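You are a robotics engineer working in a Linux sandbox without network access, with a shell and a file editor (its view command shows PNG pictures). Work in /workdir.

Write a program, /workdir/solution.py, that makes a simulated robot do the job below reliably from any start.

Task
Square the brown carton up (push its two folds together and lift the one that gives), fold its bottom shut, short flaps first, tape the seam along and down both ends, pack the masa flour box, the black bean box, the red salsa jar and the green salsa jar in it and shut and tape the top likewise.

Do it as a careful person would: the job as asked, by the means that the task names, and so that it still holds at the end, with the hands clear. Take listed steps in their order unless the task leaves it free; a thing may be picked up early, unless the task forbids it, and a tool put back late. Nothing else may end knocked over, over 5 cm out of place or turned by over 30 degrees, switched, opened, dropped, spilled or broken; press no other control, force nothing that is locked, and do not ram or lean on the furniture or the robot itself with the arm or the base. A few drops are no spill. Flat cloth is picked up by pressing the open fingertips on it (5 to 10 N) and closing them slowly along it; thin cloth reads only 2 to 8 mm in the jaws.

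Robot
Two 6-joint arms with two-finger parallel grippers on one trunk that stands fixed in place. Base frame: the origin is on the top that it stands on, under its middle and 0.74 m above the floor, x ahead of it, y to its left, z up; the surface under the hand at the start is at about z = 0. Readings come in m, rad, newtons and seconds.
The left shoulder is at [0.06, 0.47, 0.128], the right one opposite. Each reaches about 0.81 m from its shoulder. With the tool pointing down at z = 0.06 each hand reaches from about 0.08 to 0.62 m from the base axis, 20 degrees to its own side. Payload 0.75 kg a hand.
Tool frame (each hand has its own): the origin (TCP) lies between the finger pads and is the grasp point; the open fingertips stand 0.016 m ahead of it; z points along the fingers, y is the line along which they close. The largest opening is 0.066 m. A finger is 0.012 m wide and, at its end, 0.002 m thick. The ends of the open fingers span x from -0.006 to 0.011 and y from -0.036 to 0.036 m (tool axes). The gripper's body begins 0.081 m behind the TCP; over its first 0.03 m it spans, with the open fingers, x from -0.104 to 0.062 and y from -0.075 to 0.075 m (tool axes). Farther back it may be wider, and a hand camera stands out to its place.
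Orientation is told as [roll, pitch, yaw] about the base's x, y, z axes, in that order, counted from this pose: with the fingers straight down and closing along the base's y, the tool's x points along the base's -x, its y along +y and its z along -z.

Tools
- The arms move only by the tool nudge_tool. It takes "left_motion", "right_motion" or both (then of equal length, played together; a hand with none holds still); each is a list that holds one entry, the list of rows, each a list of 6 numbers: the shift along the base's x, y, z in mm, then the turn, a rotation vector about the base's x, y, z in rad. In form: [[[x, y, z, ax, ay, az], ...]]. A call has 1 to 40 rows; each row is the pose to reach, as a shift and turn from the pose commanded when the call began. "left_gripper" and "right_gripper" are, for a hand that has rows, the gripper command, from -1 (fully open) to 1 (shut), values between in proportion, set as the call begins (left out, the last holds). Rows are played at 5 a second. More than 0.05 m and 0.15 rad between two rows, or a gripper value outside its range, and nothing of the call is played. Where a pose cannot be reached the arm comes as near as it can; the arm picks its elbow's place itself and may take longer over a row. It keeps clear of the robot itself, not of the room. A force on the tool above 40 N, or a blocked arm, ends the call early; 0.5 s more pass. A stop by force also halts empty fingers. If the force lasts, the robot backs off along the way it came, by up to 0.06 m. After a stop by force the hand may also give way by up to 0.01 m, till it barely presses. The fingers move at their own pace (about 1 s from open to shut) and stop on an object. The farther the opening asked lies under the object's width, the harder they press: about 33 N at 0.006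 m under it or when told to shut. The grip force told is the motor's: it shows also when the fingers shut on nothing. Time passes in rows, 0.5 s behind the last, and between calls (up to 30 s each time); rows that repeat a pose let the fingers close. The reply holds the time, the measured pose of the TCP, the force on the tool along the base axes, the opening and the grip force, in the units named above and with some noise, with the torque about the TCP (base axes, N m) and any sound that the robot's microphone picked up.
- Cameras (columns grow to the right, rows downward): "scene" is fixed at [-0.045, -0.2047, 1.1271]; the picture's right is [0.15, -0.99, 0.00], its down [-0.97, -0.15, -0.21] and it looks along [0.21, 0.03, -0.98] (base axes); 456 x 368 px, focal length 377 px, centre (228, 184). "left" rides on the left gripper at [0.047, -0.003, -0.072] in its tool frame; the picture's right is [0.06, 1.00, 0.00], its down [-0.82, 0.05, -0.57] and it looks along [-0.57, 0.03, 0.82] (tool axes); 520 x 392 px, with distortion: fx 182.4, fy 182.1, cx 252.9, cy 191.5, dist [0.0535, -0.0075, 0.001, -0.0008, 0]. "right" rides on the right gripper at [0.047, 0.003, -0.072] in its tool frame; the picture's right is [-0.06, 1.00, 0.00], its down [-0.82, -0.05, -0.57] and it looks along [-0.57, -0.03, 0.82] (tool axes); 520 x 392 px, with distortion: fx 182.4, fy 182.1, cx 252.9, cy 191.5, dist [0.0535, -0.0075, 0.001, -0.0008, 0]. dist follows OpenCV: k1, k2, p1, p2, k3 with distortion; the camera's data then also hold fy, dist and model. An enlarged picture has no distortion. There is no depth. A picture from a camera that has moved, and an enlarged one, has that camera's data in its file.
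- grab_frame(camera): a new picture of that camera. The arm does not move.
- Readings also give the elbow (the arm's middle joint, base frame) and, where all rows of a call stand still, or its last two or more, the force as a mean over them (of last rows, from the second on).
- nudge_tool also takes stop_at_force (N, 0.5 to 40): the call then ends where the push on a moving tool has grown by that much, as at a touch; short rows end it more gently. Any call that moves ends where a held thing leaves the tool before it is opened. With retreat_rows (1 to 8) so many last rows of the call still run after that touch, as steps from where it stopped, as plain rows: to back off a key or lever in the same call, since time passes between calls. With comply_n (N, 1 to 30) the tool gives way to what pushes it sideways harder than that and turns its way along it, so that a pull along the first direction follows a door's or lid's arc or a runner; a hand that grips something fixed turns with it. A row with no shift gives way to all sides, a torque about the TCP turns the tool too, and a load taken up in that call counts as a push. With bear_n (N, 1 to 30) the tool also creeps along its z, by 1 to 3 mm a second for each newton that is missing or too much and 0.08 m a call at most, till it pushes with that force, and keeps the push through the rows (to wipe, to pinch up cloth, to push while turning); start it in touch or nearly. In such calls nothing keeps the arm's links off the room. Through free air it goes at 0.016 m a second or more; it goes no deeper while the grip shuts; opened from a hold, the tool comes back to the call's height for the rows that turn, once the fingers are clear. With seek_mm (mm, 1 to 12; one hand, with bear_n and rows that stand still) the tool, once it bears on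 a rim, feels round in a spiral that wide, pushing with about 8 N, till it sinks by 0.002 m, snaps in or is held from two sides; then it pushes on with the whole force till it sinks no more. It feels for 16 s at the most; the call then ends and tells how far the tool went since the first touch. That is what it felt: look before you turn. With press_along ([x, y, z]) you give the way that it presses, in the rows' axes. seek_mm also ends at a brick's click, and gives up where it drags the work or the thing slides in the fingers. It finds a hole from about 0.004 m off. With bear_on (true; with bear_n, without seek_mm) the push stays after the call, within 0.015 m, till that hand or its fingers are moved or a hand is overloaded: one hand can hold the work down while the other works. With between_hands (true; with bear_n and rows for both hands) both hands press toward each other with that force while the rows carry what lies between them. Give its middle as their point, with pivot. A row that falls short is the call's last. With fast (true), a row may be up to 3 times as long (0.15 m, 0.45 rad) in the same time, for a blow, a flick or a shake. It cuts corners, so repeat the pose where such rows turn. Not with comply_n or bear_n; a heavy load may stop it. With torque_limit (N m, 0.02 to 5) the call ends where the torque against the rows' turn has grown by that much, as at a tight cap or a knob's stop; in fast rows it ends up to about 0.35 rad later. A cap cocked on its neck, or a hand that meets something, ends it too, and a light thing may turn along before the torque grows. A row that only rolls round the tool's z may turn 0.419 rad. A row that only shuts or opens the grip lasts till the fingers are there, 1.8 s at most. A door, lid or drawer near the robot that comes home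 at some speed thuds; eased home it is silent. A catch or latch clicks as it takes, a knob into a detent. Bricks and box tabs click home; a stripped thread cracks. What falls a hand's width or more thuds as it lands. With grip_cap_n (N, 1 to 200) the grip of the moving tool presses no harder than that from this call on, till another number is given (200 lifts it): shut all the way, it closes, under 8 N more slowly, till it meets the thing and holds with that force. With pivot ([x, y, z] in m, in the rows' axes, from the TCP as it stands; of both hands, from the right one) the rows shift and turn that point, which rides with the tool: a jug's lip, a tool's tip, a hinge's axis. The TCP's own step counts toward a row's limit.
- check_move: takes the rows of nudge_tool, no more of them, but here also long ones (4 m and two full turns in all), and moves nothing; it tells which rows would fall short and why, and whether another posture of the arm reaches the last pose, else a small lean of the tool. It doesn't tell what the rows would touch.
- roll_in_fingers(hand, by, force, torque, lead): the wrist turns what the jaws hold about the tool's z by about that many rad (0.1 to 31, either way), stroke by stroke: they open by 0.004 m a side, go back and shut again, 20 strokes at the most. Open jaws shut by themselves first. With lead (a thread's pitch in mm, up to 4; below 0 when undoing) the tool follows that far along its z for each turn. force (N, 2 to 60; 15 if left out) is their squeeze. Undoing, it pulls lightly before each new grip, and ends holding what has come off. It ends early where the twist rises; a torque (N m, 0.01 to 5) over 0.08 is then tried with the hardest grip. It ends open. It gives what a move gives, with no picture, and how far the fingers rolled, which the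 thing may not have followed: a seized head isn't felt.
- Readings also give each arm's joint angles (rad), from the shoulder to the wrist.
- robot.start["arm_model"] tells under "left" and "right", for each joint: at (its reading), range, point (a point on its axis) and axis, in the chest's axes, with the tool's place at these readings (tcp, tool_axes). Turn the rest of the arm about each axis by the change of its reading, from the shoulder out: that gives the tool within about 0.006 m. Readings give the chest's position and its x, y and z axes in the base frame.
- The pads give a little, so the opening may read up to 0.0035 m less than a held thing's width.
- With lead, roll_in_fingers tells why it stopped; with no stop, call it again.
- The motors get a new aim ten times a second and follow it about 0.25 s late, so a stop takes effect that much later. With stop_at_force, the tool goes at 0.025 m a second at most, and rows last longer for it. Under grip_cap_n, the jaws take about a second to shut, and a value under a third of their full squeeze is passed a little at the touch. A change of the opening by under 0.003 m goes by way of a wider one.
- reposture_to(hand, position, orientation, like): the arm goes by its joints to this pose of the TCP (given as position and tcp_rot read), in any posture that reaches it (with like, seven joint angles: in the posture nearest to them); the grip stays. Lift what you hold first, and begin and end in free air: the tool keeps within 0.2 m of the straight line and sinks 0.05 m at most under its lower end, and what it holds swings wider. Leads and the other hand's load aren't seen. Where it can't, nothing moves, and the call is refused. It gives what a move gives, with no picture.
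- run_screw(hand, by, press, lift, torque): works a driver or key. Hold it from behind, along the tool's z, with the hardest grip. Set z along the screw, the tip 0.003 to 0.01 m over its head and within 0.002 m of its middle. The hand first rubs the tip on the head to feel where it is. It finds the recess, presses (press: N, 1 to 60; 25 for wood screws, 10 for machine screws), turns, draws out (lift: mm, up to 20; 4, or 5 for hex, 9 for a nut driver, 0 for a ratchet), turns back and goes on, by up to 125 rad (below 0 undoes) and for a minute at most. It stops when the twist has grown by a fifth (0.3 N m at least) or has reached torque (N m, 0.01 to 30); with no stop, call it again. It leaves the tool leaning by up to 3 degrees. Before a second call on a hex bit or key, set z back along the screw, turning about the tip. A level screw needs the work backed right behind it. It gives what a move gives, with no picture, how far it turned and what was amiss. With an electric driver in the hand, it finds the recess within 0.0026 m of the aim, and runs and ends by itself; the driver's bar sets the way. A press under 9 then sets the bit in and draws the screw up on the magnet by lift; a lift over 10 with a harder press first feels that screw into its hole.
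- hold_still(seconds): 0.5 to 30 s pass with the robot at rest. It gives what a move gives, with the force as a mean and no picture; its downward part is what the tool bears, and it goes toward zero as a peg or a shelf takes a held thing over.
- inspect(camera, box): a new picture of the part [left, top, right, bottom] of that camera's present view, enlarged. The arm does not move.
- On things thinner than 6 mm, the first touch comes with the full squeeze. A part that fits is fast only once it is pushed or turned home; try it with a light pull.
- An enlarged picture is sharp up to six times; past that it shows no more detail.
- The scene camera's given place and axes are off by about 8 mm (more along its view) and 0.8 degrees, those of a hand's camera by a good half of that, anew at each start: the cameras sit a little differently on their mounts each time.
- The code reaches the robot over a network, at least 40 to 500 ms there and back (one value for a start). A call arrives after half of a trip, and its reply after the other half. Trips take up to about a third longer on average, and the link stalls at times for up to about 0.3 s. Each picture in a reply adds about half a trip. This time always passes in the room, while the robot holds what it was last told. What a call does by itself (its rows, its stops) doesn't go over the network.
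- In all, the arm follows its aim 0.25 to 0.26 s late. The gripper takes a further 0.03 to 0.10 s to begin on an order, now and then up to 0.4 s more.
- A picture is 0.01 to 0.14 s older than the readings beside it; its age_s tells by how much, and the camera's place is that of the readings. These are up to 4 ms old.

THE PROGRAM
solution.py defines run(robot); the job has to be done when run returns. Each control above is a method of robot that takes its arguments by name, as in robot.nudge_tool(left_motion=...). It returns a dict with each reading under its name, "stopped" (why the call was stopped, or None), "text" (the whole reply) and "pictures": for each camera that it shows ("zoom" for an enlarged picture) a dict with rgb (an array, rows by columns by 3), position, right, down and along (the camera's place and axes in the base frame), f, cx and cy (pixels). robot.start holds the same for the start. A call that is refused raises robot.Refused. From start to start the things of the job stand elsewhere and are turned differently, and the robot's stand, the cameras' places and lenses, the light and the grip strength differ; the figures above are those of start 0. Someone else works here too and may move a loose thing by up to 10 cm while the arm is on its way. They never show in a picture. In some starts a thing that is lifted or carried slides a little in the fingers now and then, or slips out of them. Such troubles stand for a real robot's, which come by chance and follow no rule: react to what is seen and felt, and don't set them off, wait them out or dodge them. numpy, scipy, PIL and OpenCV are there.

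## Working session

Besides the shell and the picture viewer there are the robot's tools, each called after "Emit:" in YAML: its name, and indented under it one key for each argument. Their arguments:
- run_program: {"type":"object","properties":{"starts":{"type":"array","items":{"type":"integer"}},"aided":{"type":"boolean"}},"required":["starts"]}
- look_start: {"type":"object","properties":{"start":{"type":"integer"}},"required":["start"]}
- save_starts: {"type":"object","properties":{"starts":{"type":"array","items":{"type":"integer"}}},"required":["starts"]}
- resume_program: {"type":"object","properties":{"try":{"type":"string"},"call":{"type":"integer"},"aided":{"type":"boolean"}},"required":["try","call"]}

Start 0 reads:
clock: 0.0
left_position: [0.3962, 0.4698, 0.2933]
left_tcp_rot: [0.003, 0.019, -0.007]
left_wrist_force: [0.6, -0.6, -0.4]
left_wrist_torque: [-0.01, 0.02, -0.01]
left_finger_gap: 0.0658
left_grasp_force: 0.0
left_joint angles: [0.003, -0.042, 0.0, 1.401, -0.003, 1.801, -0.005]
left_elbow: [0.106, 0.4691, 0.4289]
right_position: [0.2776, -0.4153, 0.3002]
right_tcp_rot: [-0.007, 0.016, 0.002]
right_wrist_force: [-0.1, -0.4, 0.1]
right_wrist_torque: [0.02, -0.02, 0.0]
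right_finger_gap: 0.0659
right_grasp_force: 0.1
right_joint angles: [0.248, -0.405, 0.0, 1.731, -0.002, 1.833, 0.246]
right_elbow: [-0.0042, -0.4868, 0.4268]
chest position: [0.0001, 0.0001, 0.128]
chest axes: [[1.0, 0.0004, 0.0], [-0.0004, 1.0, 0.0], [0.0, 0.0, 1.0]]
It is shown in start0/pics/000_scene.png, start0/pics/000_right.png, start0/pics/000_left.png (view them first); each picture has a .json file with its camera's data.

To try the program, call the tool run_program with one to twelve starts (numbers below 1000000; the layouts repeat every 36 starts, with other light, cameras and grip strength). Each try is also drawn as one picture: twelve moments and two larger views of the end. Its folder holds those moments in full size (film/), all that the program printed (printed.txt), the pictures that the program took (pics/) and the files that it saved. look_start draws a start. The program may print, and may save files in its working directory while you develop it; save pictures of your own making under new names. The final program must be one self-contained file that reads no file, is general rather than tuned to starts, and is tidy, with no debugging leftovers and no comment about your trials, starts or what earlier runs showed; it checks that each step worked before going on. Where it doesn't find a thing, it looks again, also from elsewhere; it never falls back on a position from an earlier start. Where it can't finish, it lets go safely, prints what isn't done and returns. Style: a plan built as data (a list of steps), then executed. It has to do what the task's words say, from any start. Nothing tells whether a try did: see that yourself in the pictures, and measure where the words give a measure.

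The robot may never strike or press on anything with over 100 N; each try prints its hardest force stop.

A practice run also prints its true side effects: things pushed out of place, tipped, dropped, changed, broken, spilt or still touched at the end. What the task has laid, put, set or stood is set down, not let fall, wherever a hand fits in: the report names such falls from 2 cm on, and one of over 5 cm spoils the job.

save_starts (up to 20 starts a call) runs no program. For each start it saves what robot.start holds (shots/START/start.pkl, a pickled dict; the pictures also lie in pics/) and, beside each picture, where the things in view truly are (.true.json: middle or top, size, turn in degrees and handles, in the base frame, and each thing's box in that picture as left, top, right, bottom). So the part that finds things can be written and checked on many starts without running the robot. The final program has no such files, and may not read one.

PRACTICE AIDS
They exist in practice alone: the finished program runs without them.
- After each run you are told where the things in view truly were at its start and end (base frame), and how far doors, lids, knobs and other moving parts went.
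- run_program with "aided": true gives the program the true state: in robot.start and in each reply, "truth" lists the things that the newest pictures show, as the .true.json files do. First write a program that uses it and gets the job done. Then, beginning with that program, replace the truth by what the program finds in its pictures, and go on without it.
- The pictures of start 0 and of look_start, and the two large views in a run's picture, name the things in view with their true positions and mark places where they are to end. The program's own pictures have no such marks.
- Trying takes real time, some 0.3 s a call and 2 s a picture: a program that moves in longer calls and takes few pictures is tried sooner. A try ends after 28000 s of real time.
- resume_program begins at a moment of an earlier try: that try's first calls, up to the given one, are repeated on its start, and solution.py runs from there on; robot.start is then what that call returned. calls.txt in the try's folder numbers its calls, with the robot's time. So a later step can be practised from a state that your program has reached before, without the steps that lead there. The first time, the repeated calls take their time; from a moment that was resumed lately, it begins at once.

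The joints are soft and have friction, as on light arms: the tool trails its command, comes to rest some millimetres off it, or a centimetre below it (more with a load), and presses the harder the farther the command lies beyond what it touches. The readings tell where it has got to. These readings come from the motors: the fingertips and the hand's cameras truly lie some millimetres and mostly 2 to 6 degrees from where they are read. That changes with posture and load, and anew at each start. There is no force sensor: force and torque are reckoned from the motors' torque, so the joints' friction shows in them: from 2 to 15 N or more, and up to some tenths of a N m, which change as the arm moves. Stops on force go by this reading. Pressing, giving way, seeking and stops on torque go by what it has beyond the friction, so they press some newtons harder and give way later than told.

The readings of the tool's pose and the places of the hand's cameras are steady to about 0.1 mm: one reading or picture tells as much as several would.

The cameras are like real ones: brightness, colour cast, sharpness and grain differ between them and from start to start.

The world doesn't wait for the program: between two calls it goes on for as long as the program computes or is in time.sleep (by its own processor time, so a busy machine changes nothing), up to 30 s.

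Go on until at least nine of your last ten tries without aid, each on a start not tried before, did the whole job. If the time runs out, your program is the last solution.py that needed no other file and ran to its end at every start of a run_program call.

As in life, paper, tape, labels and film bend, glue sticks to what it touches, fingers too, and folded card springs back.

```bash
cd /workdir; ls -laR . | head -50; nproc; free -g; python3 --version; cat start0/pics/*.json
```

```text
.:
total 16
drwxr-xr-x  4 agent agent 4096 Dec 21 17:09 .
drwxr-xr-x 22 root  root  4096 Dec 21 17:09 ..
drwxr-xr-x  2 agent agent 4096 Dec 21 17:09 pics
drwxr-xr-x  3 agent agent 4096 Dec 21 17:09 start0

./pics:
total 8
drwxr-xr-x 2 agent agent 4096 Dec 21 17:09 .
drwxr-xr-x 4 agent agent 4096 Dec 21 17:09 ..

./start0:
total 12
drwxr-xr-x 3 agent agent 4096 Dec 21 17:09 .
drwxr-xr-x 4 agent agent 4096 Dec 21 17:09 ..
drwxr-xr-x 2 agent agent 4096 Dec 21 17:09 pics

./start0/pics:
total 768
drwxr-xr-x 2 agent agent   4096 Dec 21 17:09 .
drwxr-xr-x 3 agent agent   4096 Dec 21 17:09 ..
-rw-r--r-- 1 agent agent    276 Jan  1  1970 000_left.json
-rw-r--r-- 1 agent agent 215506 Jan  1  1970 000_left.png
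-rw-r--r-- 1 agent agent    278 Jan  1  1970 000_right.json
-rw-r--r-- 1 agent agent 278893 Jan  1  1970 000_right.png
-rw-r--r-- 1 agent agent    198 Jan  1  1970 000_scene.json
-rw-r--r-- 1 agent agent 262670 Jan  1  1970 000_scene.png
2
               total        used        free      shared  buff/cache   available
Mem:               3           0           3           0           0           3
Swap:              0           0           0
Python 3.13.15
{"position": [0.3497, 0.4668, 0.3664], "right": [-0.0541, 0.9986, 0.0037], "down": [0.8281, 0.0428, 0.5589], "along": [0.5579, 0.0332, -0.8292], "f": 182.4, "cx": 252.9, "cy": 191.5, "fy": 182.1, "dist": [0.0535, -0.0075, 0.001, -0.0008, 0], "model": "radial", "age_s": 0.027}{"position": [0.2304, -0.4136, 0.3717], "right": [0.0578, 0.9983, -0.008], "down": [0.8262, -0.0433, 0.5617], "along": [0.5604, -0.0391, -0.8273], "f": 182.4, "cx": 252.9, "cy": 191.5, "fy": 182.1, "dist": [0.0535, -0.0075, 0.001, -0.0008, 0], "model": "radial", "age_s": 0.028}{"position": [-0.045, -0.2047, 1.1271], "right": [0.1526, -0.9883, 0.0], "down": [-0.9664, -0.1492, -0.2092], "along": [0.2067, 0.0319, -0.9779], "f": 377.4, "cx": 228.0, "cy": 184.0, "age_s": 0.12}
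```

View /workdir/start0/pics/000_scene.png

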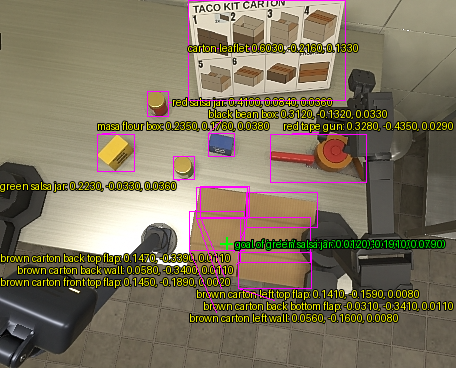

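View /workdir/start0/pics/000_right.png

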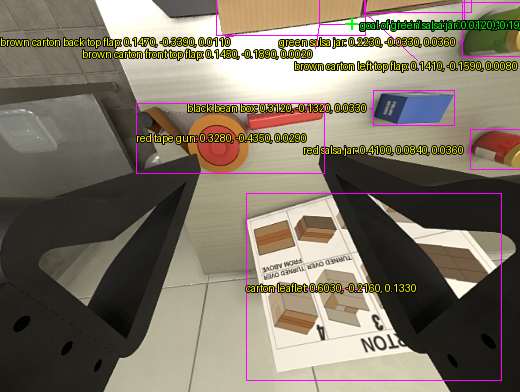

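View /workdir/start0/pics/000_left.png

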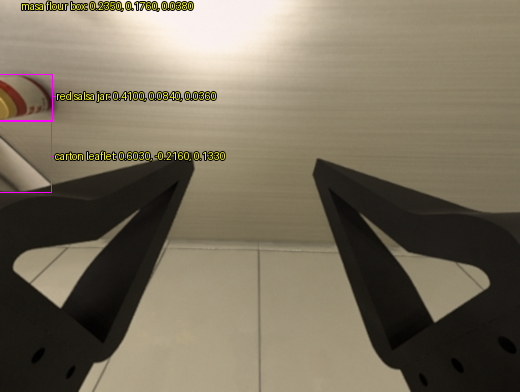

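Emit:
save_starts:
  starts: [0,1,2,3,4,5,6,7,8,9,10,11,12,13,14,15,16,17]

```text
shots/0: start.pkl, pics/000_scene.true.json, pics/000_right.true.json, pics/000_left.true.json
shots/1: start.pkl, pics/000_scene.true.json, pics/000_right.true.json, pics/000_left.true.json
shots/2: start.pkl, pics/000_scene.true.json, pics/000_right.true.json, pics/000_left.true.json
shots/3: start.pkl, pics/000_scene.true.json, pics/000_right.true.json, pics/000_left.true.json
shots/4: start.pkl, pics/000_scene.true.json, pics/000_right.true.json, pics/000_left.true.json
shots/5: start.pkl, pics/000_scene.true.json, pics/000_right.true.json, pics/000_left.true.json
shots/6: start.pkl, pics/000_scene.true.json, pics/000_right.true.json, pics/000_left.true.json
shots/7: start.pkl, pics/000_scene.true.json, pics/000_right.true.json, pics/000_left.true.json
shots/8: start.pkl, pics/000_scene.true.json, pics/000_right.true.json, pics/000_left.true.json
shots/9: start.pkl, pics/000_scene.true.json, pics/000_right.true.json, pics/000_left.true.json
shots/10: start.pkl, pics/000_scene.true.json, pics/000_right.true.json, pics/000_left.true.json
shots/11: start.pkl, pics/000_scene.true.json, pics/000_right.true.json, pics/000_left.true.json
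shots/12: start.pkl, pics/000_scene.true.json, pics/000_right.true.json, pics/000_left.true.json
shots/13: start.pkl, pics/000_scene.true.json, pics/000_right.true.json, pics/000_left.true.json
shots/14: start.pkl, pics/000_scene.true.json, pics/000_right.true.json, pics/000_left.true.json
shots/15: start.pkl, pics/000_scene.true.json, pics/000_right.true.json, pics/000_left.true.json
shots/16: start.pkl, pics/000_scene.true.json, pics/000_right.true.json, pics/000_left.true.json
shots/17: start.pkl, pics/000_scene.true.json, pics/000_right.true.json, pics/000_left.true.json
```

Emit:
look_start:
  start: 1

```text
clock: 0.0
left_position: [0.3947, 0.4688, 0.2023]
left_tcp_rot: [0.002, 0.019, -0.004]
left_wrist_force: [0.0, -0.2, -0.3]
left_wrist_torque: [-0.02, -0.03, 0.03]
left_finger_gap: 0.0659
left_grasp_force: 0.0
left_joint angles: [0.005, -0.065, 0.0, 1.733, -0.002, 1.492, 0.0]
left_elbow: [0.0996, 0.471, 0.4314]
right_position: [0.3494, -0.418, 0.3275]
right_tcp_rot: [-0.005, 0.019, 0.0]
right_wrist_force: [0.3, -0.4, -0.2]
right_wrist_torque: [-0.05, 0.03, -0.04]
right_finger_gap: 0.0665
right_grasp_force: 0.0
right_joint angles: [0.178, -0.154, 0.0, 1.408, -0.002, 1.908, 0.176]
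right_elbow: [0.0736, -0.469, 0.4377]
chest position: [-0.0, 0.0001, 0.128]
chest axes: [[1.0, 0.0, 0.0], [0.0, 1.0, 0.0], [0.0, 0.0, 1.0]]
pictures: runs/002_start1/pics/000_scene.png, runs/002_start1/pics/000_right.png, runs/002_start1/pics/000_left.png
```

```bash
cd /workdir; ls -R shots/0 runs; cat shots/0/pics/000_scene.true.json; echo; python3 -c "
import pickle
d=pickle.load(open('shots/0/start.pkl','rb'))
for k,v in d.items():
    if k=='pictures':
        for c,p in v.items():
            print(c,{kk:(vv if kk!='rgb' else vv.shape) for kk,vv in p.items()})
    else: print(k,':',v)
"; pip list 2>/dev/null
```

```text
runs:
002_start1

runs/002_start1:
pics

runs/002_start1/pics:
000_left.json
000_left.png
000_right.json
000_right.png
000_scene.json
000_scene.png

shots/0:
pics
start.pkl

shots/0/pics:
000_left.json
000_left.png
000_left.true.json
000_right.json
000_right.png
000_right.true.json
000_scene.json
000_scene.png
000_scene.true.json
{"time_s": 0.0, "things": [{"name": "masa flour box", "centre": [0.235, 0.176, 0.038], "size": [0.085, 0.045, 0.075], "yaw": 149.0, "tilt": 0, "foot_top_z": [0.0, 0.075], "box": [97, 134, 134, 171]}, {"name": "brown carton inside", "top": [0.012, -0.191, 0.079], "size": [0.198, 0.138], "yaw": -89.0}, {"name": "black bean box", "centre": [0.312, -0.132, 0.033], "size": [0.07, 0.04, 0.065], "yaw": 86.0, "tilt": 0, "foot_top_z": [0.0, 0.065], "box": [208, 133, 234, 156]}, {"name": "red salsa jar", "centre": [0.41, 0.084, 0.036], "size": [0.054, 0.054, 0.072], "yaw": 130.0, "tilt": 0, "foot_top_z": [0.0, 0.072], "box": [147, 91, 168, 116]}, {"name": "green salsa jar", "centre": [0.223, -0.033, 0.036], "size": [0.054, 0.054, 0.072], "yaw": 179.0, "tilt": 0, "foot_top_z": [0.0, 0.072], "box": [173, 156, 194, 179]}, {"name": "red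 tape gun", "centre": [0.328, -0.435, 0.029], "size": [0.307, 0.125, 0.058], "yaw": -87.0, "tilt": 0, "foot_top_z": [0.0, 0.058], "handles": [[0.305, -0.343, 0.029]], "box": [270, 134, 366, 182]}, {"name": "brown carton back top flap", "centre": [0.147, -0.339, 0.011], "handles": [[0.177, -0.339, 0.011]], "moves": "turns", "axis": [-0.01, 1.0, 0.0], "pivot": [0.109, -0.34, 0.011], "now": 0.0, "shut_open": [90.0, 0.0], "box": [246, 192, 317, 227]}, {"name": "brown carton back wall", "centre": [0.058, -0.34, 0.011], "moves": "turns", "axis": [-1.0, -0.01, 0.0], "pivot": [0.059, -0.445, 0.009], "now": 178.0, "shut_open": [90.0, 0.0], "box": [240, 217, 310, 262]}, {"name": "brown carton front top flap", "centre": [0.145, -0.189, 0.002], "handles": [[0.175, -0.189, 0.002]], "moves": "turns", "axis": [0.01, -1.0, 0.0], "pivot": [0.107, -0.19, 0.002], "now": 0.0, "shut_open": [90.0, 0.0], "box": [200, 186, 249, 217]}, {"name": "brown carton left top flap", "centre": [0.141, -0.159, 0.008], "handles": [[0.171, -0.159, 0.008]], "moves": "turns", "axis": [-0.01, 1.0, -0.03], "pivot": [0.103, -0.16, 0.008], "now": 0.0, "shut_open": [90.0, 0.0], "box": [196, 187, 247, 218]}, {"name": "brown carton back bottom flap", "centre": [-0.031, -0.341, 0.011], "handles": [[-0.06, -0.376, 0.011]], "moves": "turns", "axis": [0.01, -1.0, 0.0], "pivot": [0.007, -0.341, 0.011], "now": 0.0, "shut_open": [90.0, 0.0], "box": [238, 252, 311, 288]}, {"name": "carton leaflet", "centre": [0.603, -0.216, 0.133], "size": [0.42, 0.193, 0.265], "yaw": -76.0, "tilt": 0, "foot_top_z": [0.0, 0.265], "box": [188, 0, 345, 100]}, {"name": "brown carton left wall", "centre": [0.056, -0.16, 0.008], "moves": "turns", "axis": [-1.0, -0.01, 0.0], "pivot": [0.057, -0.235, 0.009], "now": 2.0, "shut_open": [90.0, 0.0], "box":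 [189, 211, 244, 250]}]}
stopped : None
text : clock: 0.0
left_position: [0.3962, 0.4698, 0.2933]
left_tcp_rot: [0.003, 0.019, -0.007]
left_wrist_force: [0.6, -0.6, -0.4]
left_wrist_torque: [-0.01, 0.02, -0.01]
left_finger_gap: 0.0658
left_grasp_force: 0.0
left_joint angles: [0.003, -0.042, 0.0, 1.401, -0.003, 1.801, -0.005]
left_elbow: [0.106, 0.4691, 0.4289]
right_position: [0.2776, -0.4153, 0.3002]
right_tcp_rot: [-0.007, 0.016, 0.002]
right_wrist_force: [-0.1, -0.4, 0.1]
right_wrist_torque: [0.02, -0.02, 0.0]
right_finger_gap: 0.0659
right_grasp_force: 0.1
right_joint angles: [0.248, -0.405, 0.0, 1.731, -0.002, 1.833, 0.246]
right_elbow: [-0.0042, -0.4868, 0.4268]
chest position: [0.0001, 0.0001, 0.128]
chest axes: [[1.0, 0.0004, 0.0], [-0.0004, 1.0, 0.0], [0.0, 0.0, 1.0]]
clock : 0.0
left_position : [0.3962, 0.4698, 0.2933]
left_tcp_rot : [0.003, 0.019, -0.007]
left_wrist_force : [0.6, -0.6, -0.4]
left_wrist_torque : [-0.01, 0.02, -0.01]
left_finger_gap : 0.0658
left_grasp_force : 0.0
left_joint angles : [0.003, -0.042, 0.0, 1.401, -0.003, 1.801, -0.005]
left_elbow : [0.106, 0.4691, 0.4289]
right_position : [0.2776, -0.4153, 0.3002]
right_tcp_rot : [-0.007, 0.016, 0.002]
right_wrist_force : [-0.1, -0.4, 0.1]
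right_wrist_torque : [0.02, -0.02, 0.0]
right_finger_gap : 0.0659
right_grasp_force : 0.1
right_joint angles : [0.248, -0.405, 0.0, 1.731, -0.002, 1.833, 0.246]
right_elbow : [-0.0042, -0.4868, 0.4268]
chest position : [0.0001, 0.0001, 0.128]
chest axes : [[1.0, 0.0004, 0.0], [-0.0004, 1.0, 0.0], [0.0, 0.0, 1.0]]
scene {'position': array([-0.045 , -0.2047,  1.1271]), 'right': array([ 0.1526, -0.9883,  0.    ]), 'down': array([-0.9664, -0.1492, -0.2092]), 'along': array([ 0.2067,  0.0319, -0.9779]), 'f': 377.4, 'cx': 228.0, 'cy': 184.0, 'age_s': 0.12, 'rgb': (368, 456, 3)}
right {'position': array([ 0.2304, -0.4136,  0.3717]), 'right': array([ 0.0578,  0.9983, -0.008 ]), 'down': array([ 0.8262, -0.0433,  0.5617]), 'along': array([ 0.5604, -0.0391, -0.8273]), 'f': 182.4, 'cx': 252.9, 'cy': 191.5, 'fy': 182.1, 'dist': array([ 0.0535, -0.0075,  0.001 , -0.0008,  0.    ]), 'model': 'radial', 'age_s': 0.028, 'rgb': (392, 520, 3)}
left {'position': array([0.3497, 0.4668, 0.3664]), 'right': array([-0.0541,  0.9986,  0.0037]), 'down': array([0.8281, 0.0428, 0.5589]), 'along': array([ 0.5579,  0.0332, -0.8292]), 'f': 182.4, 'cx': 252.9, 'cy': 191.5, 'fy': 182.1, 'dist': array([ 0.0535, -0.0075,  0.001 , -0.0008,  0.    ]), 'model': 'radial', 'age_s': 0.027, 'rgb': (392, 520, 3)}
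arm_model : {'left': {'at': [0.00262, -0.04189, 0.0, 1.40237, -0.00297, 1.80135, -0.00524], 'range': [[-3.05433, 3.05433], [-1.81514, 1.22173], [0.0, 0.0], [0.03491, 3.10669], [-3.05433, 3.05433], [-1.8326, 2.19911], [-3.05433, 3.05433]], 'point': [[0.06, 0.47, -0.048], [0.06, 0.47, 0.0], [0.06, 0.47, 0.0], [0.107, 0.4699, 0.3023], [0.3025, 0.4693, 0.344], [0.4003, 0.4691, 0.3649], [0.3982, 0.4694, 0.2602]], 'axis': [[0.0, 0.0, -1.0], [0.0027, 1.0, 0.0], [0.0, 0.0, 0.0], [0.0027, 1.0, 0.0], [-0.978, 0.0026, -0.2088], [0.0021, 1.0, 0.0028], [0.0202, -0.0029, 0.9998]], 'slides': [False, False, False, False, False, False, False], 'tcp': [0.3964, 0.4697, 0.1652], 'tool_axes': [[-0.9998, 0.0065, 0.0194], [0.0066, 1.0, 0.0027], [-0.0194, 0.0029, -0.9998]]}, 'right': {'at': [0.24749, -0.40422, 0.0, 1.73067, -0.00244, 1.83347, 0.24522], 'range': [[-3.05433, 3.05433], [-1.81514, 1.22173], [0.0, 0.0], [0.03491, 3.10669], [-3.05433, 3.05433], [-1.8326, 2.19911], [-3.05433, 3.05433]], 'point': [[0.06, -0.47, -0.048], [0.06, -0.47, 0.0], [0.06, -0.47, 0.0], [-0.0013, -0.4855, 0.2993], [0.1868, -0.438, 0.3477], [0.2809, -0.4142, 0.3719], [0.2791, -0.4149, 0.2672]], 'axis': [[0.0, 0.0, 1.0], [-0.245, 0.9695, 0.0], [0.0, 0.0, 0.0], [-0.245, 0.9695, 0.0], [0.9407, 0.2377, 0.242], [-0.2444, 0.9697, -0.0024], [-0.017, -0.0068, -0.9998]], 'slides': [False, False, False, False, False, False, False], 'tcp': [0.2776, -0.4155, 0.1722], 'tool_axes': [[-0.9999, -0.0008, 0.0162], [-0.0009, 1.0, -0.0068], [-0.0162, -0.0068, -0.9998]]}}
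```

View /workdir/runs/002_start1/pics/000_scene.png

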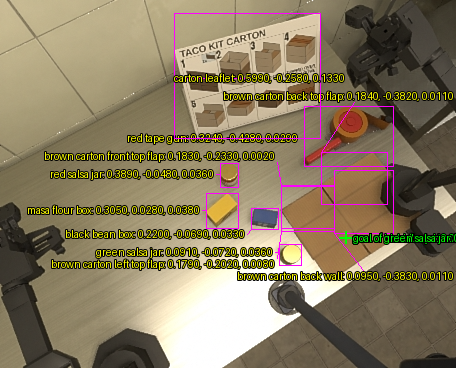

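```bash
cd /workdir; mkdir -p tmp; python3 -c "
import pickle, numpy as np, cv2, json
ims=[]
for s in range(18):
    d=pickle.load(open(f'shots/{s}/start.pkl','rb'))
    p=d['pictures']['scene']
    print(s,p['rgb'].shape,p['position'],p['along'],p['f'], d['pictures']['right']['rgb'].shape, d['pictures']['right']['f'], d['left_position'], d['right_position'], d['chest position'])
    im=cv2.resize(p['rgb'],(456,368))
    cv2.putText(im,str(s),(5,20),0,0.7,(255,0,0),2)
    ims.append(im)
M=np.vstack([np.hstack(ims[i*3:i*3+3]) for i in range(3)])
cv2.imwrite('tmp/m1.png',M[...,::-1])
M=np.vstack([np.hstack(ims[9+i*3:9+i*3+3]) for i in range(3)])
cv2.imwrite('tmp/m2.png',M[...,::-1])
"
cat > solution.py <<'E'
def run(robot):
    print(robot.start.get('truth'))
    r=robot.inspect(camera='scene', box=[188,0,345,100])
    print({k:v for k,v in r.items() if k!='pictures'}, {k:(v['rgb'].shape, v['f']) for k,v in r['pictures'].items()})
    robot.inspect(camera='scene', box=[188,0,268,64])
    robot.inspect(camera='scene', box=[265,0,345,64])
    robot.inspect(camera='scene', box=[188,44,268,108])
    robot.inspect(camera='scene', box=[265,44,345,108])
    robot.inspect(camera='scene', box=[265,115,375,200])
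    robot.inspect(camera='scene', box=[175,170,335,300])
    robot.inspect(camera='right', box=[240,190,510,385])
    robot.inspect(camera='right', box=[125,80,335,190])
    print([m for m in dir(robot) if not m.startswith('_')])
E
```

```text
0 (368, 456, 3) [-0.045  -0.2047  1.1271] [ 0.2067  0.0319 -0.9779] 377.4 (392, 520, 3) 182.4 [0.3962, 0.4698, 0.2933] [0.2776, -0.4153, 0.3002] [0.0001, 0.0001, 0.128]
1 (368, 456, 3) [0.0905 0.1279 1.1326] [ 0.2405 -0.1467 -0.9595] 375.2 (392, 520, 3) 182.4 [0.3947, 0.4688, 0.2023] [0.3494, -0.418, 0.3275] [-0.0, 0.0001, 0.128]
2 (368, 456, 3) [-0.3268  0.6476  0.7483] [ 0.5702 -0.6272 -0.5306] 361.1 (392, 520, 3) 182.4 [0.3944, 0.47, 0.2018] [0.284, -0.3081, 0.3384] [0.0001, 0.0001, 0.1278]
3 (368, 456, 3) [-0.0731 -0.1731  1.1886] [ 3.287e-01 -3.000e-04 -9.444e-01] 293.1 (392, 520, 3) 182.4 [0.3943, 0.472, 0.202] [0.2483, -0.372, 0.3258] [0.0001, 0.0001, 0.128]
4 (368, 456, 3) [-0.2443  0.8109  1.1677] [ 0.3623 -0.6121 -0.7029] 505.5 (392, 520, 3) 182.4 [0.3957, 0.4684, 0.2519] [0.314, -0.3943, 0.2596] [0.0001, -0.0001, 0.1281]
5 (368, 456, 3) [0.0908 0.3365 1.0918] [ 0.0611 -0.3967 -0.9159] 424.4 (392, 520, 3) 182.4 [0.3958, 0.4685, 0.258] [0.3075, -0.4207, 0.2659] [-0.0, 0.0001, 0.1278]
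6 (368, 456, 3) [-0.1004 -0.1516  1.1882] [ 0.2633  0.0497 -0.9634] 348.6 (392, 520, 3) 182.4 [0.3941, 0.4691, 0.2019] [0.2905, -0.3013, 0.3511] [0.0001, -0.0, 0.1281]
7 (368, 456, 3) [-0.0624 -0.0631  1.1478] [ 0.2129 -0.0596 -0.9753] 286.0 (392, 520, 3) 182.4 [0.3944, 0.47, 0.2018] [0.3378, -0.4845, 0.3372] [0.0001, 0.0001, 0.128]
8 (368, 456, 3) [-0.0182 -0.3388  1.101 ] [ 0.2233  0.1632 -0.961 ] 410.3 (392, 520, 3) 182.4 [0.3961, 0.4693, 0.2953] [0.3243, -0.4246, 0.3014] [0.0, 0.0, 0.1282]
9 (368, 456, 3) [-0.1399  0.5276  0.9684] [ 0.259  -0.6182 -0.7422] 463.7 (392, 520, 3) 182.4 [0.3943, 0.4694, 0.2021] [0.3694, -0.4694, 0.3204] [0.0001, 0.0001, 0.1279]
10 (368, 456, 3) [-0.0755  0.0782  1.1986] [ 0.2493 -0.0434 -0.9674] 413.9 (392, 520, 3) 182.4 [0.3942, 0.4709, 0.202] [0.2975, -0.4045, 0.3309] [-0.0001, -0.0001, 0.1281]
11 (368, 456, 3) [-0.0428 -0.2088  1.145 ] [ 0.1737  0.0215 -0.9846] 456.0 (392, 520, 3) 182.4 [0.3963, 0.4706, 0.2906] [0.392, -0.4562, 0.2973] [-0.0, 0.0001, 0.128]
12 (368, 456, 3) [-0.06   -0.0891  1.163 ] [ 0.27   -0.0165 -0.9627] 312.2 (392, 520, 3) 182.4 [0.3954, 0.4717, 0.251] [0.3469, -0.4672, 0.2587] [-0.0002, -0.0001, 0.1278]
13 (368, 456, 3) [-0.1155  0.1313  1.1248] [ 0.3288 -0.0895 -0.9401] 401.8 (392, 520, 3) 182.4 [0.3945, 0.4701, 0.2022] [0.2964, -0.426, 0.3234] [-0.0001, 0.0001, 0.1281]
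14 (368, 456, 3) [-0.0722  0.1214  1.1373] [ 0.3467 -0.0972 -0.9329] 365.4 (392, 520, 3) 182.4 [0.3965, 0.4691, 0.295] [0.2871, -0.3043, 0.3014] [0.0001, -0.0, 0.1279]
15 (368, 456, 3) [-0.1568 -0.1523  1.1591] [ 0.3063  0.0398 -0.9511] 372.9 (392, 520, 3) 182.4 [0.3943, 0.4693, 0.202] [0.3022, -0.4167, 0.3311] [0.0, -0.0, 0.1279]
16 (368, 456, 3) [-0.1435 -0.2428  1.1236] [ 0.3699  0.0798 -0.9256] 328.8 (392, 520, 3) 182.4 [0.3956, 0.4712, 0.2575] [0.2703, -0.4224, 0.2654] [-0.0, 0.0, 0.1278]
17 (368, 456, 3) [-0.3508 -0.2332  1.4333] [ 0.3711  0.0872 -0.9245] 505.5 (392, 520, 3) 182.4 [0.3941, 0.4703, 0.2019] [0.3683, -0.4685, 0.3226] [0.0001, 0.0, 0.1281]
```

View /workdir/tmp/m1.png

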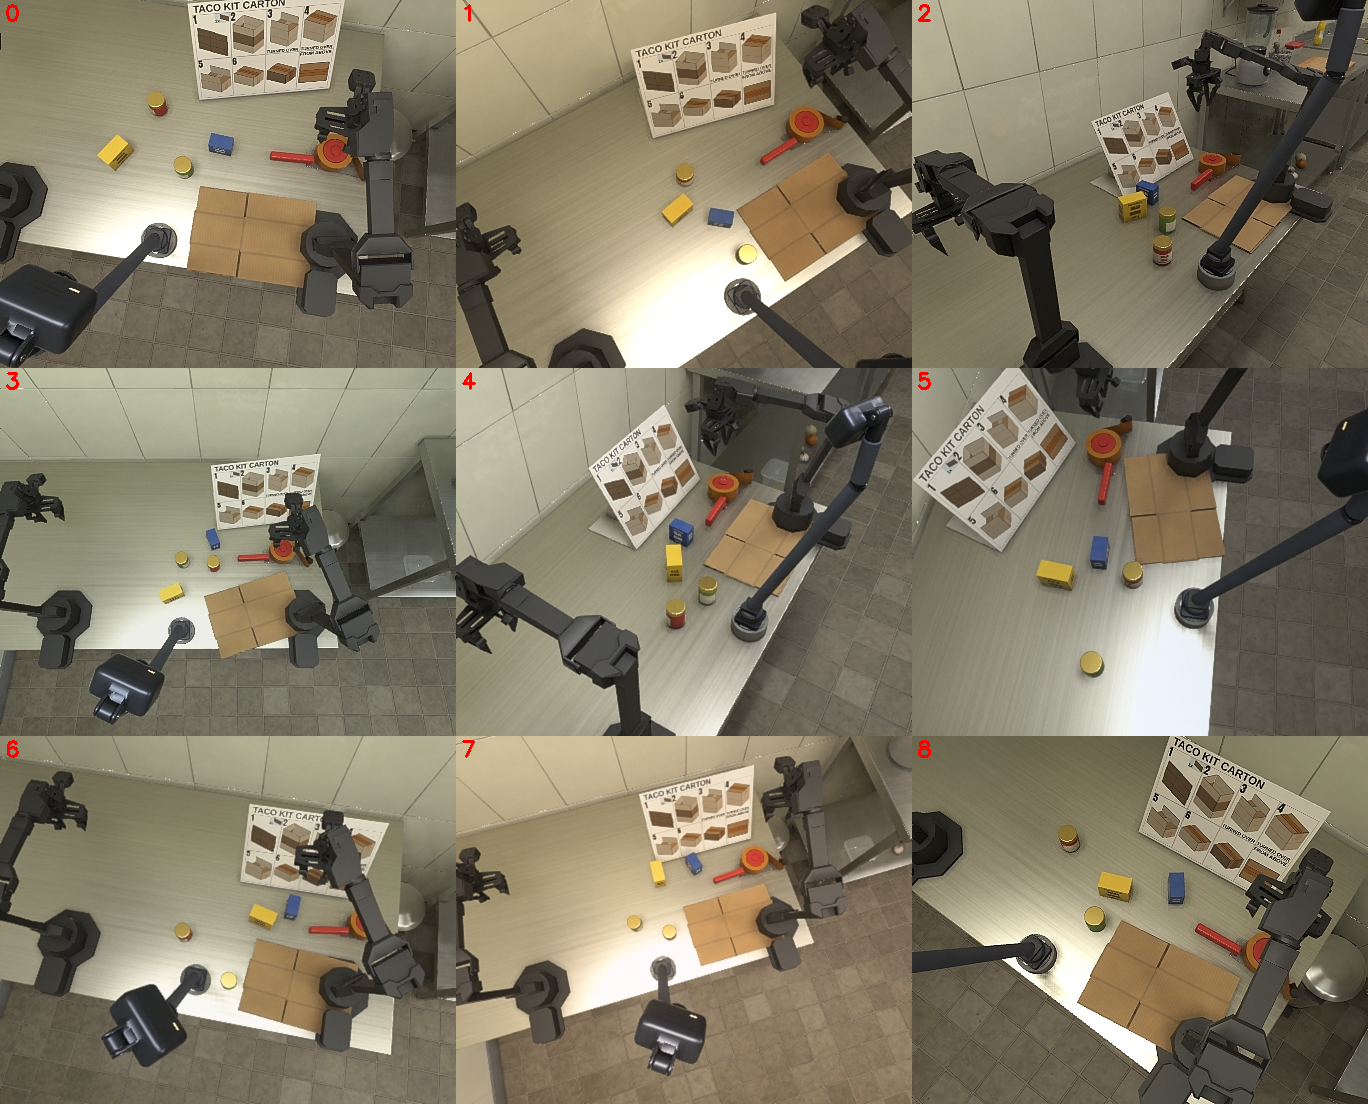

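Emit:
run_program:
  starts: [0]
  aided: true

```text
start 0: the program ran to its end; ended at 6 s after 9 calls; force stops 0; side effects: none; picture: runs/003_start0/film.png
truly, at the start (base frame, m): masa flour box middle [0.235, 0.176, 0.038], turned 149.0 degrees; brown carton inside top [0.012, -0.191, 0.079], turned -89.0 degrees; black bean box middle [0.312, -0.132, 0.033], turned 86.0 degrees; red salsa jar middle [0.41, 0.084, 0.036], turned 130.0 degrees; green salsa jar middle [0.223, -0.033, 0.036], turned 179.0 degrees; red tape gun middle [0.328, -0.435, 0.029], turned -87.0 degrees; brown carton back top flap middle [0.147, -0.339, 0.011], turned to 0.0 degrees (shut 90.0, open 0.0); brown carton back wall middle [0.058, -0.34, 0.011], turned to 178.0 degrees (shut 90.0, open 0.0); brown carton front top flap middle [0.145, -0.189, 0.002], turned to 0.0 degrees (shut 90.0, open 0.0); brown carton left top flap middle [0.141, -0.159, 0.008], turned to 0.0 degrees (shut 90.0, open 0.0); brown carton back bottom flap middle [-0.031, -0.341, 0.011], turned to 0.0 degrees (shut 90.0, open 0.0); carton leaflet middle [0.603, -0.216, 0.133], turned -76.0 degrees; brown carton left wall middle [0.056, -0.16, 0.008], turned to 2.0 degrees (shut 90.0, open 0.0)
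truly, at the end (base frame, m): masa flour box middle [0.235, 0.176, 0.038], turned 149.0 degrees; brown carton inside top [0.012, -0.191, 0.079], turned -89.0 degrees; black bean box middle [0.312, -0.132, 0.033], turned 86.0 degrees; red salsa jar middle [0.41, 0.084, 0.036], turned 130.0 degrees; green salsa jar middle [0.223, -0.033, 0.036], turned 179.0 degrees; red tape gun middle [0.328, -0.435, 0.029], turned -87.0 degrees; brown carton back top flap middle [0.147, -0.339, 0.011], turned to 0.0 degrees (shut 90.0, open 0.0); brown carton back wall middle [0.058, -0.34, 0.011], turned to 178.0 degrees (shut 90.0, open 0.0); brown carton front top flap middle [0.145, -0.189, 0.002], turned to 0.0 degrees (shut 90.0, open 0.0); brown carton left top flap middle [0.141, -0.159, 0.008], turned to 0.0 degrees (shut 90.0, open 0.0); brown carton back bottom flap middle [-0.031, -0.341, 0.011], turned to 0.0 degrees (shut 90.0, open 0.0); carton leaflet middle [0.603, -0.216, 0.133], turned -76.0 degrees; brown carton left wall middle [0.056, -0.16, 0.008], turned to 2.0 degrees (shut 90.0, open 0.0)
truly, parts that move: brown carton back top flap turns from 90 (shut) to 0 (open) degrees: 0 at the start, 0 to 0 on the way, 0 at the end; brown carton back wall turns from 90 (shut) to 0 (open) degrees: 178 at the start, 178 to 178 on the way, 178 at the end; brown carton front top flap turns from 90 (shut) to 0 (open) degrees: 0 at the start, 0 to 0 on the way, 0 at the end; brown carton left top flap turns from 90 (shut) to 0 (open) degrees: 0 at the start, 0 to 0 on the way, 0 at the end; brown carton back bottom flap turns from 90 (shut) to 0 (open) degrees: 0 at the start, 0 to 0 on the way, 0 at the end; brown carton left wall turns from 90 (shut) to 0 (open) degrees: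 2 at the start, 2 to 2 on the way, 2 at the end
[90.0, 0.0]}]
{'stopped': None, 'text': '2.90 times; it has an f, cx and cy of its own', '2.90 times; it has an f, cx and cy of its own': '', 'truth': [{'name': 'masa flour box', 'centre': [0.235, 0.176, 0.038], 'size': [0.085, 0.045, 0.075], 'yaw': 149.0, 'tilt': 0, 'foot_top_z': [0.0, 0.075]}, {'name': 'brown carton inside', 'top': [0.012, -0.191, 0.079], 'size': [0.198, 0.138], 'yaw': -89.0}, {'name': 'black bean box', 'centre': [0.312, -0.132, 0.033], 'size': [0.07, 0.04, 0.065], 'yaw': 86.0, 'tilt': 0, 'foot_top_z': [0.0, 0.065]}, {'name': 'red salsa jar', 'centre': [0.41, 0.084, 0.036], 'size': [0.054, 0.054, 0.072], 'yaw': 130.0, 'tilt': 0, 'foot_top_z': [0.0, 0.072]}, {'name': 'green salsa jar', 'centre': [0.223, -0.033, 0.036], 'size': [0.054, 0.054, 0.072], 'yaw': 179.0, 'tilt': 0, 'foot_top_z': [0.0, 0.072]}, {'name': 'red tape gun', 'centre': [0.328, -0.435, 0.029], 'size': [0.307, 0.125, 0.058], 'yaw': -87.0, 'tilt': 0, 'foot_top_z': [0.0, 0.058], 'handles': [[0.305, -0.343, 0.029]]}, {'name': 'brown carton back top flap', 'centre': [0.147, -0.339, 0.011], 'handles': [[0.177, -0.339, 0.011]], 'moves': 'turns', 'axis': [-0.01, 1.0, 0.0], 'pivot': [0.109, -0.34, 0.011], 'now': 0.0, 'shut_open': [90.0, 0.0]}, {'name': 'brown carton back wall', 'centre': [0.058, -0.34, 0.011], 'moves': 'turns', 'axis': [-1.0, -0.01, 0.0], 'pivot': [0.059, -0.445, 0.009], 'now': 178.0, 'shut_open': [90.0, 0.0]}, {'name': 'brown carton front top flap', 'centre': [0.145, -0.189, 0.002], 'handles': [[0.175, -0.189, 0.002]], 'moves': 'turns', 'axis': [0.01, -1.0, 0.0], 'pivot': [0.107, -0.19, 0.002], 'now': 0.0, 'shut_open': [90.0, 0.0]}, {'name': 'brown carton left top flap', 'centre': [0.141, -0.159, 0.008], 'handles': [[0.171, -0.159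, 0.008]], 'moves': 'turns', 'axis': [-0.01, 1.0, -0.03], 'pivot': [0.103, -0.16, 0.008], 'now': 0.0, 'shut_open': [90.0, 0.0]}, {'name': 'brown carton back bottom flap', 'centre': [-0.031, -0.341, 0.011], 'handles': [[-0.06, -0.376, 0.011]], 'moves': 'turns', 'axis': [0.01, -1.0, 0.0], 'pivot': [0.007, -0.341, 0.011], 'now': 0.0, 'shut_open': [90.0, 0.0]}, {'name': 'carton leaflet', 'centre': [0.603, -0.216, 0.133], 'size': [0.42, 0.193, 0.265], 'yaw': -76.0, 'tilt': 0, 'foot_top_z': [0.0, 0.265]}, {'name': 'brown carton left wall', 'centre': [0.056, -0.16, 0.008], 'moves': 'turns', 'axis': [-1.0, -0.01, 0.0], 'pivot': [0.057, -0.235, 0.009], 'now': 2.0, 'shut_open': [90.0, 0.0]}]} {'zoom': ((368, 456, 3), 1096.1)}
['Refused', 'start']
```

```bash
cd /workdir; ls -R runs/003_start0; cat runs/003_start0/calls.txt; python3 -c "
import cv2, glob, numpy as np
fs=sorted(glob.glob('runs/003_start0/pics/*zoom*.png'))
print(fs)
ims=[cv2.imread(f) for f in fs]
print([i.shape for i in ims])
cv2.imwrite('tmp/a.png',np.vstack([np.hstack(ims[1:3]),np.hstack(ims[3:5])]))
cv2.imwrite('tmp/b.png',np.vstack([np.hstack([cv2.resize(i,(684,552)) for i in ims[5:7]]),np.hstack([cv2.resize(i,(684,516)) for i in ims[7:9]])]))
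"
```

```text
runs/003_start0:
calls.txt
film
film.png
pics
printed.txt
solution.py

runs/003_start0/film:
00_0s.png
01_0s.png
02_0s.png
03_6s.png
04_6s.png
05_6s.png
06_6s.png
07_6s.png
08_6s.png
09_6s.png
10_6s.png
11_6s.png

runs/003_start0/pics:
000_left.json
000_left.png
000_right.json
000_right.png
000_scene.json
000_scene.png
001_zoom.json
001_zoom.png
002_zoom.json
002_zoom.png
003_zoom.json
003_zoom.png
004_zoom.json
004_zoom.png
005_zoom.json
005_zoom.png
006_zoom.json
006_zoom.png
007_zoom.json
007_zoom.png
008_zoom.json
008_zoom.png
009_zoom.json
009_zoom.png
1 0.2 s inspect
2 0.9 s inspect
3 1.5 s inspect
4 2.2 s inspect
5 2.8 s inspect
6 3.5 s inspect
7 4.1 s inspect
8 4.7 s inspect
9 5.4 s inspect
['runs/003_start0/pics/001_zoom.png', 'runs/003_start0/pics/002_zoom.png', 'runs/003_start0/pics/003_zoom.png', 'runs/003_start0/pics/004_zoom.png', 'runs/003_start0/pics/005_zoom.png', 'runs/003_start0/pics/006_zoom.png', 'runs/003_start0/pics/007_zoom.png', 'runs/003_start0/pics/008_zoom.png', 'runs/003_start0/pics/009_zoom.png']
[(368, 456, 3), (368, 456, 3), (368, 456, 3), (368, 456, 3), (368, 456, 3), (368, 456, 3), (368, 456, 3), (392, 520, 3), (392, 520, 3)]
```

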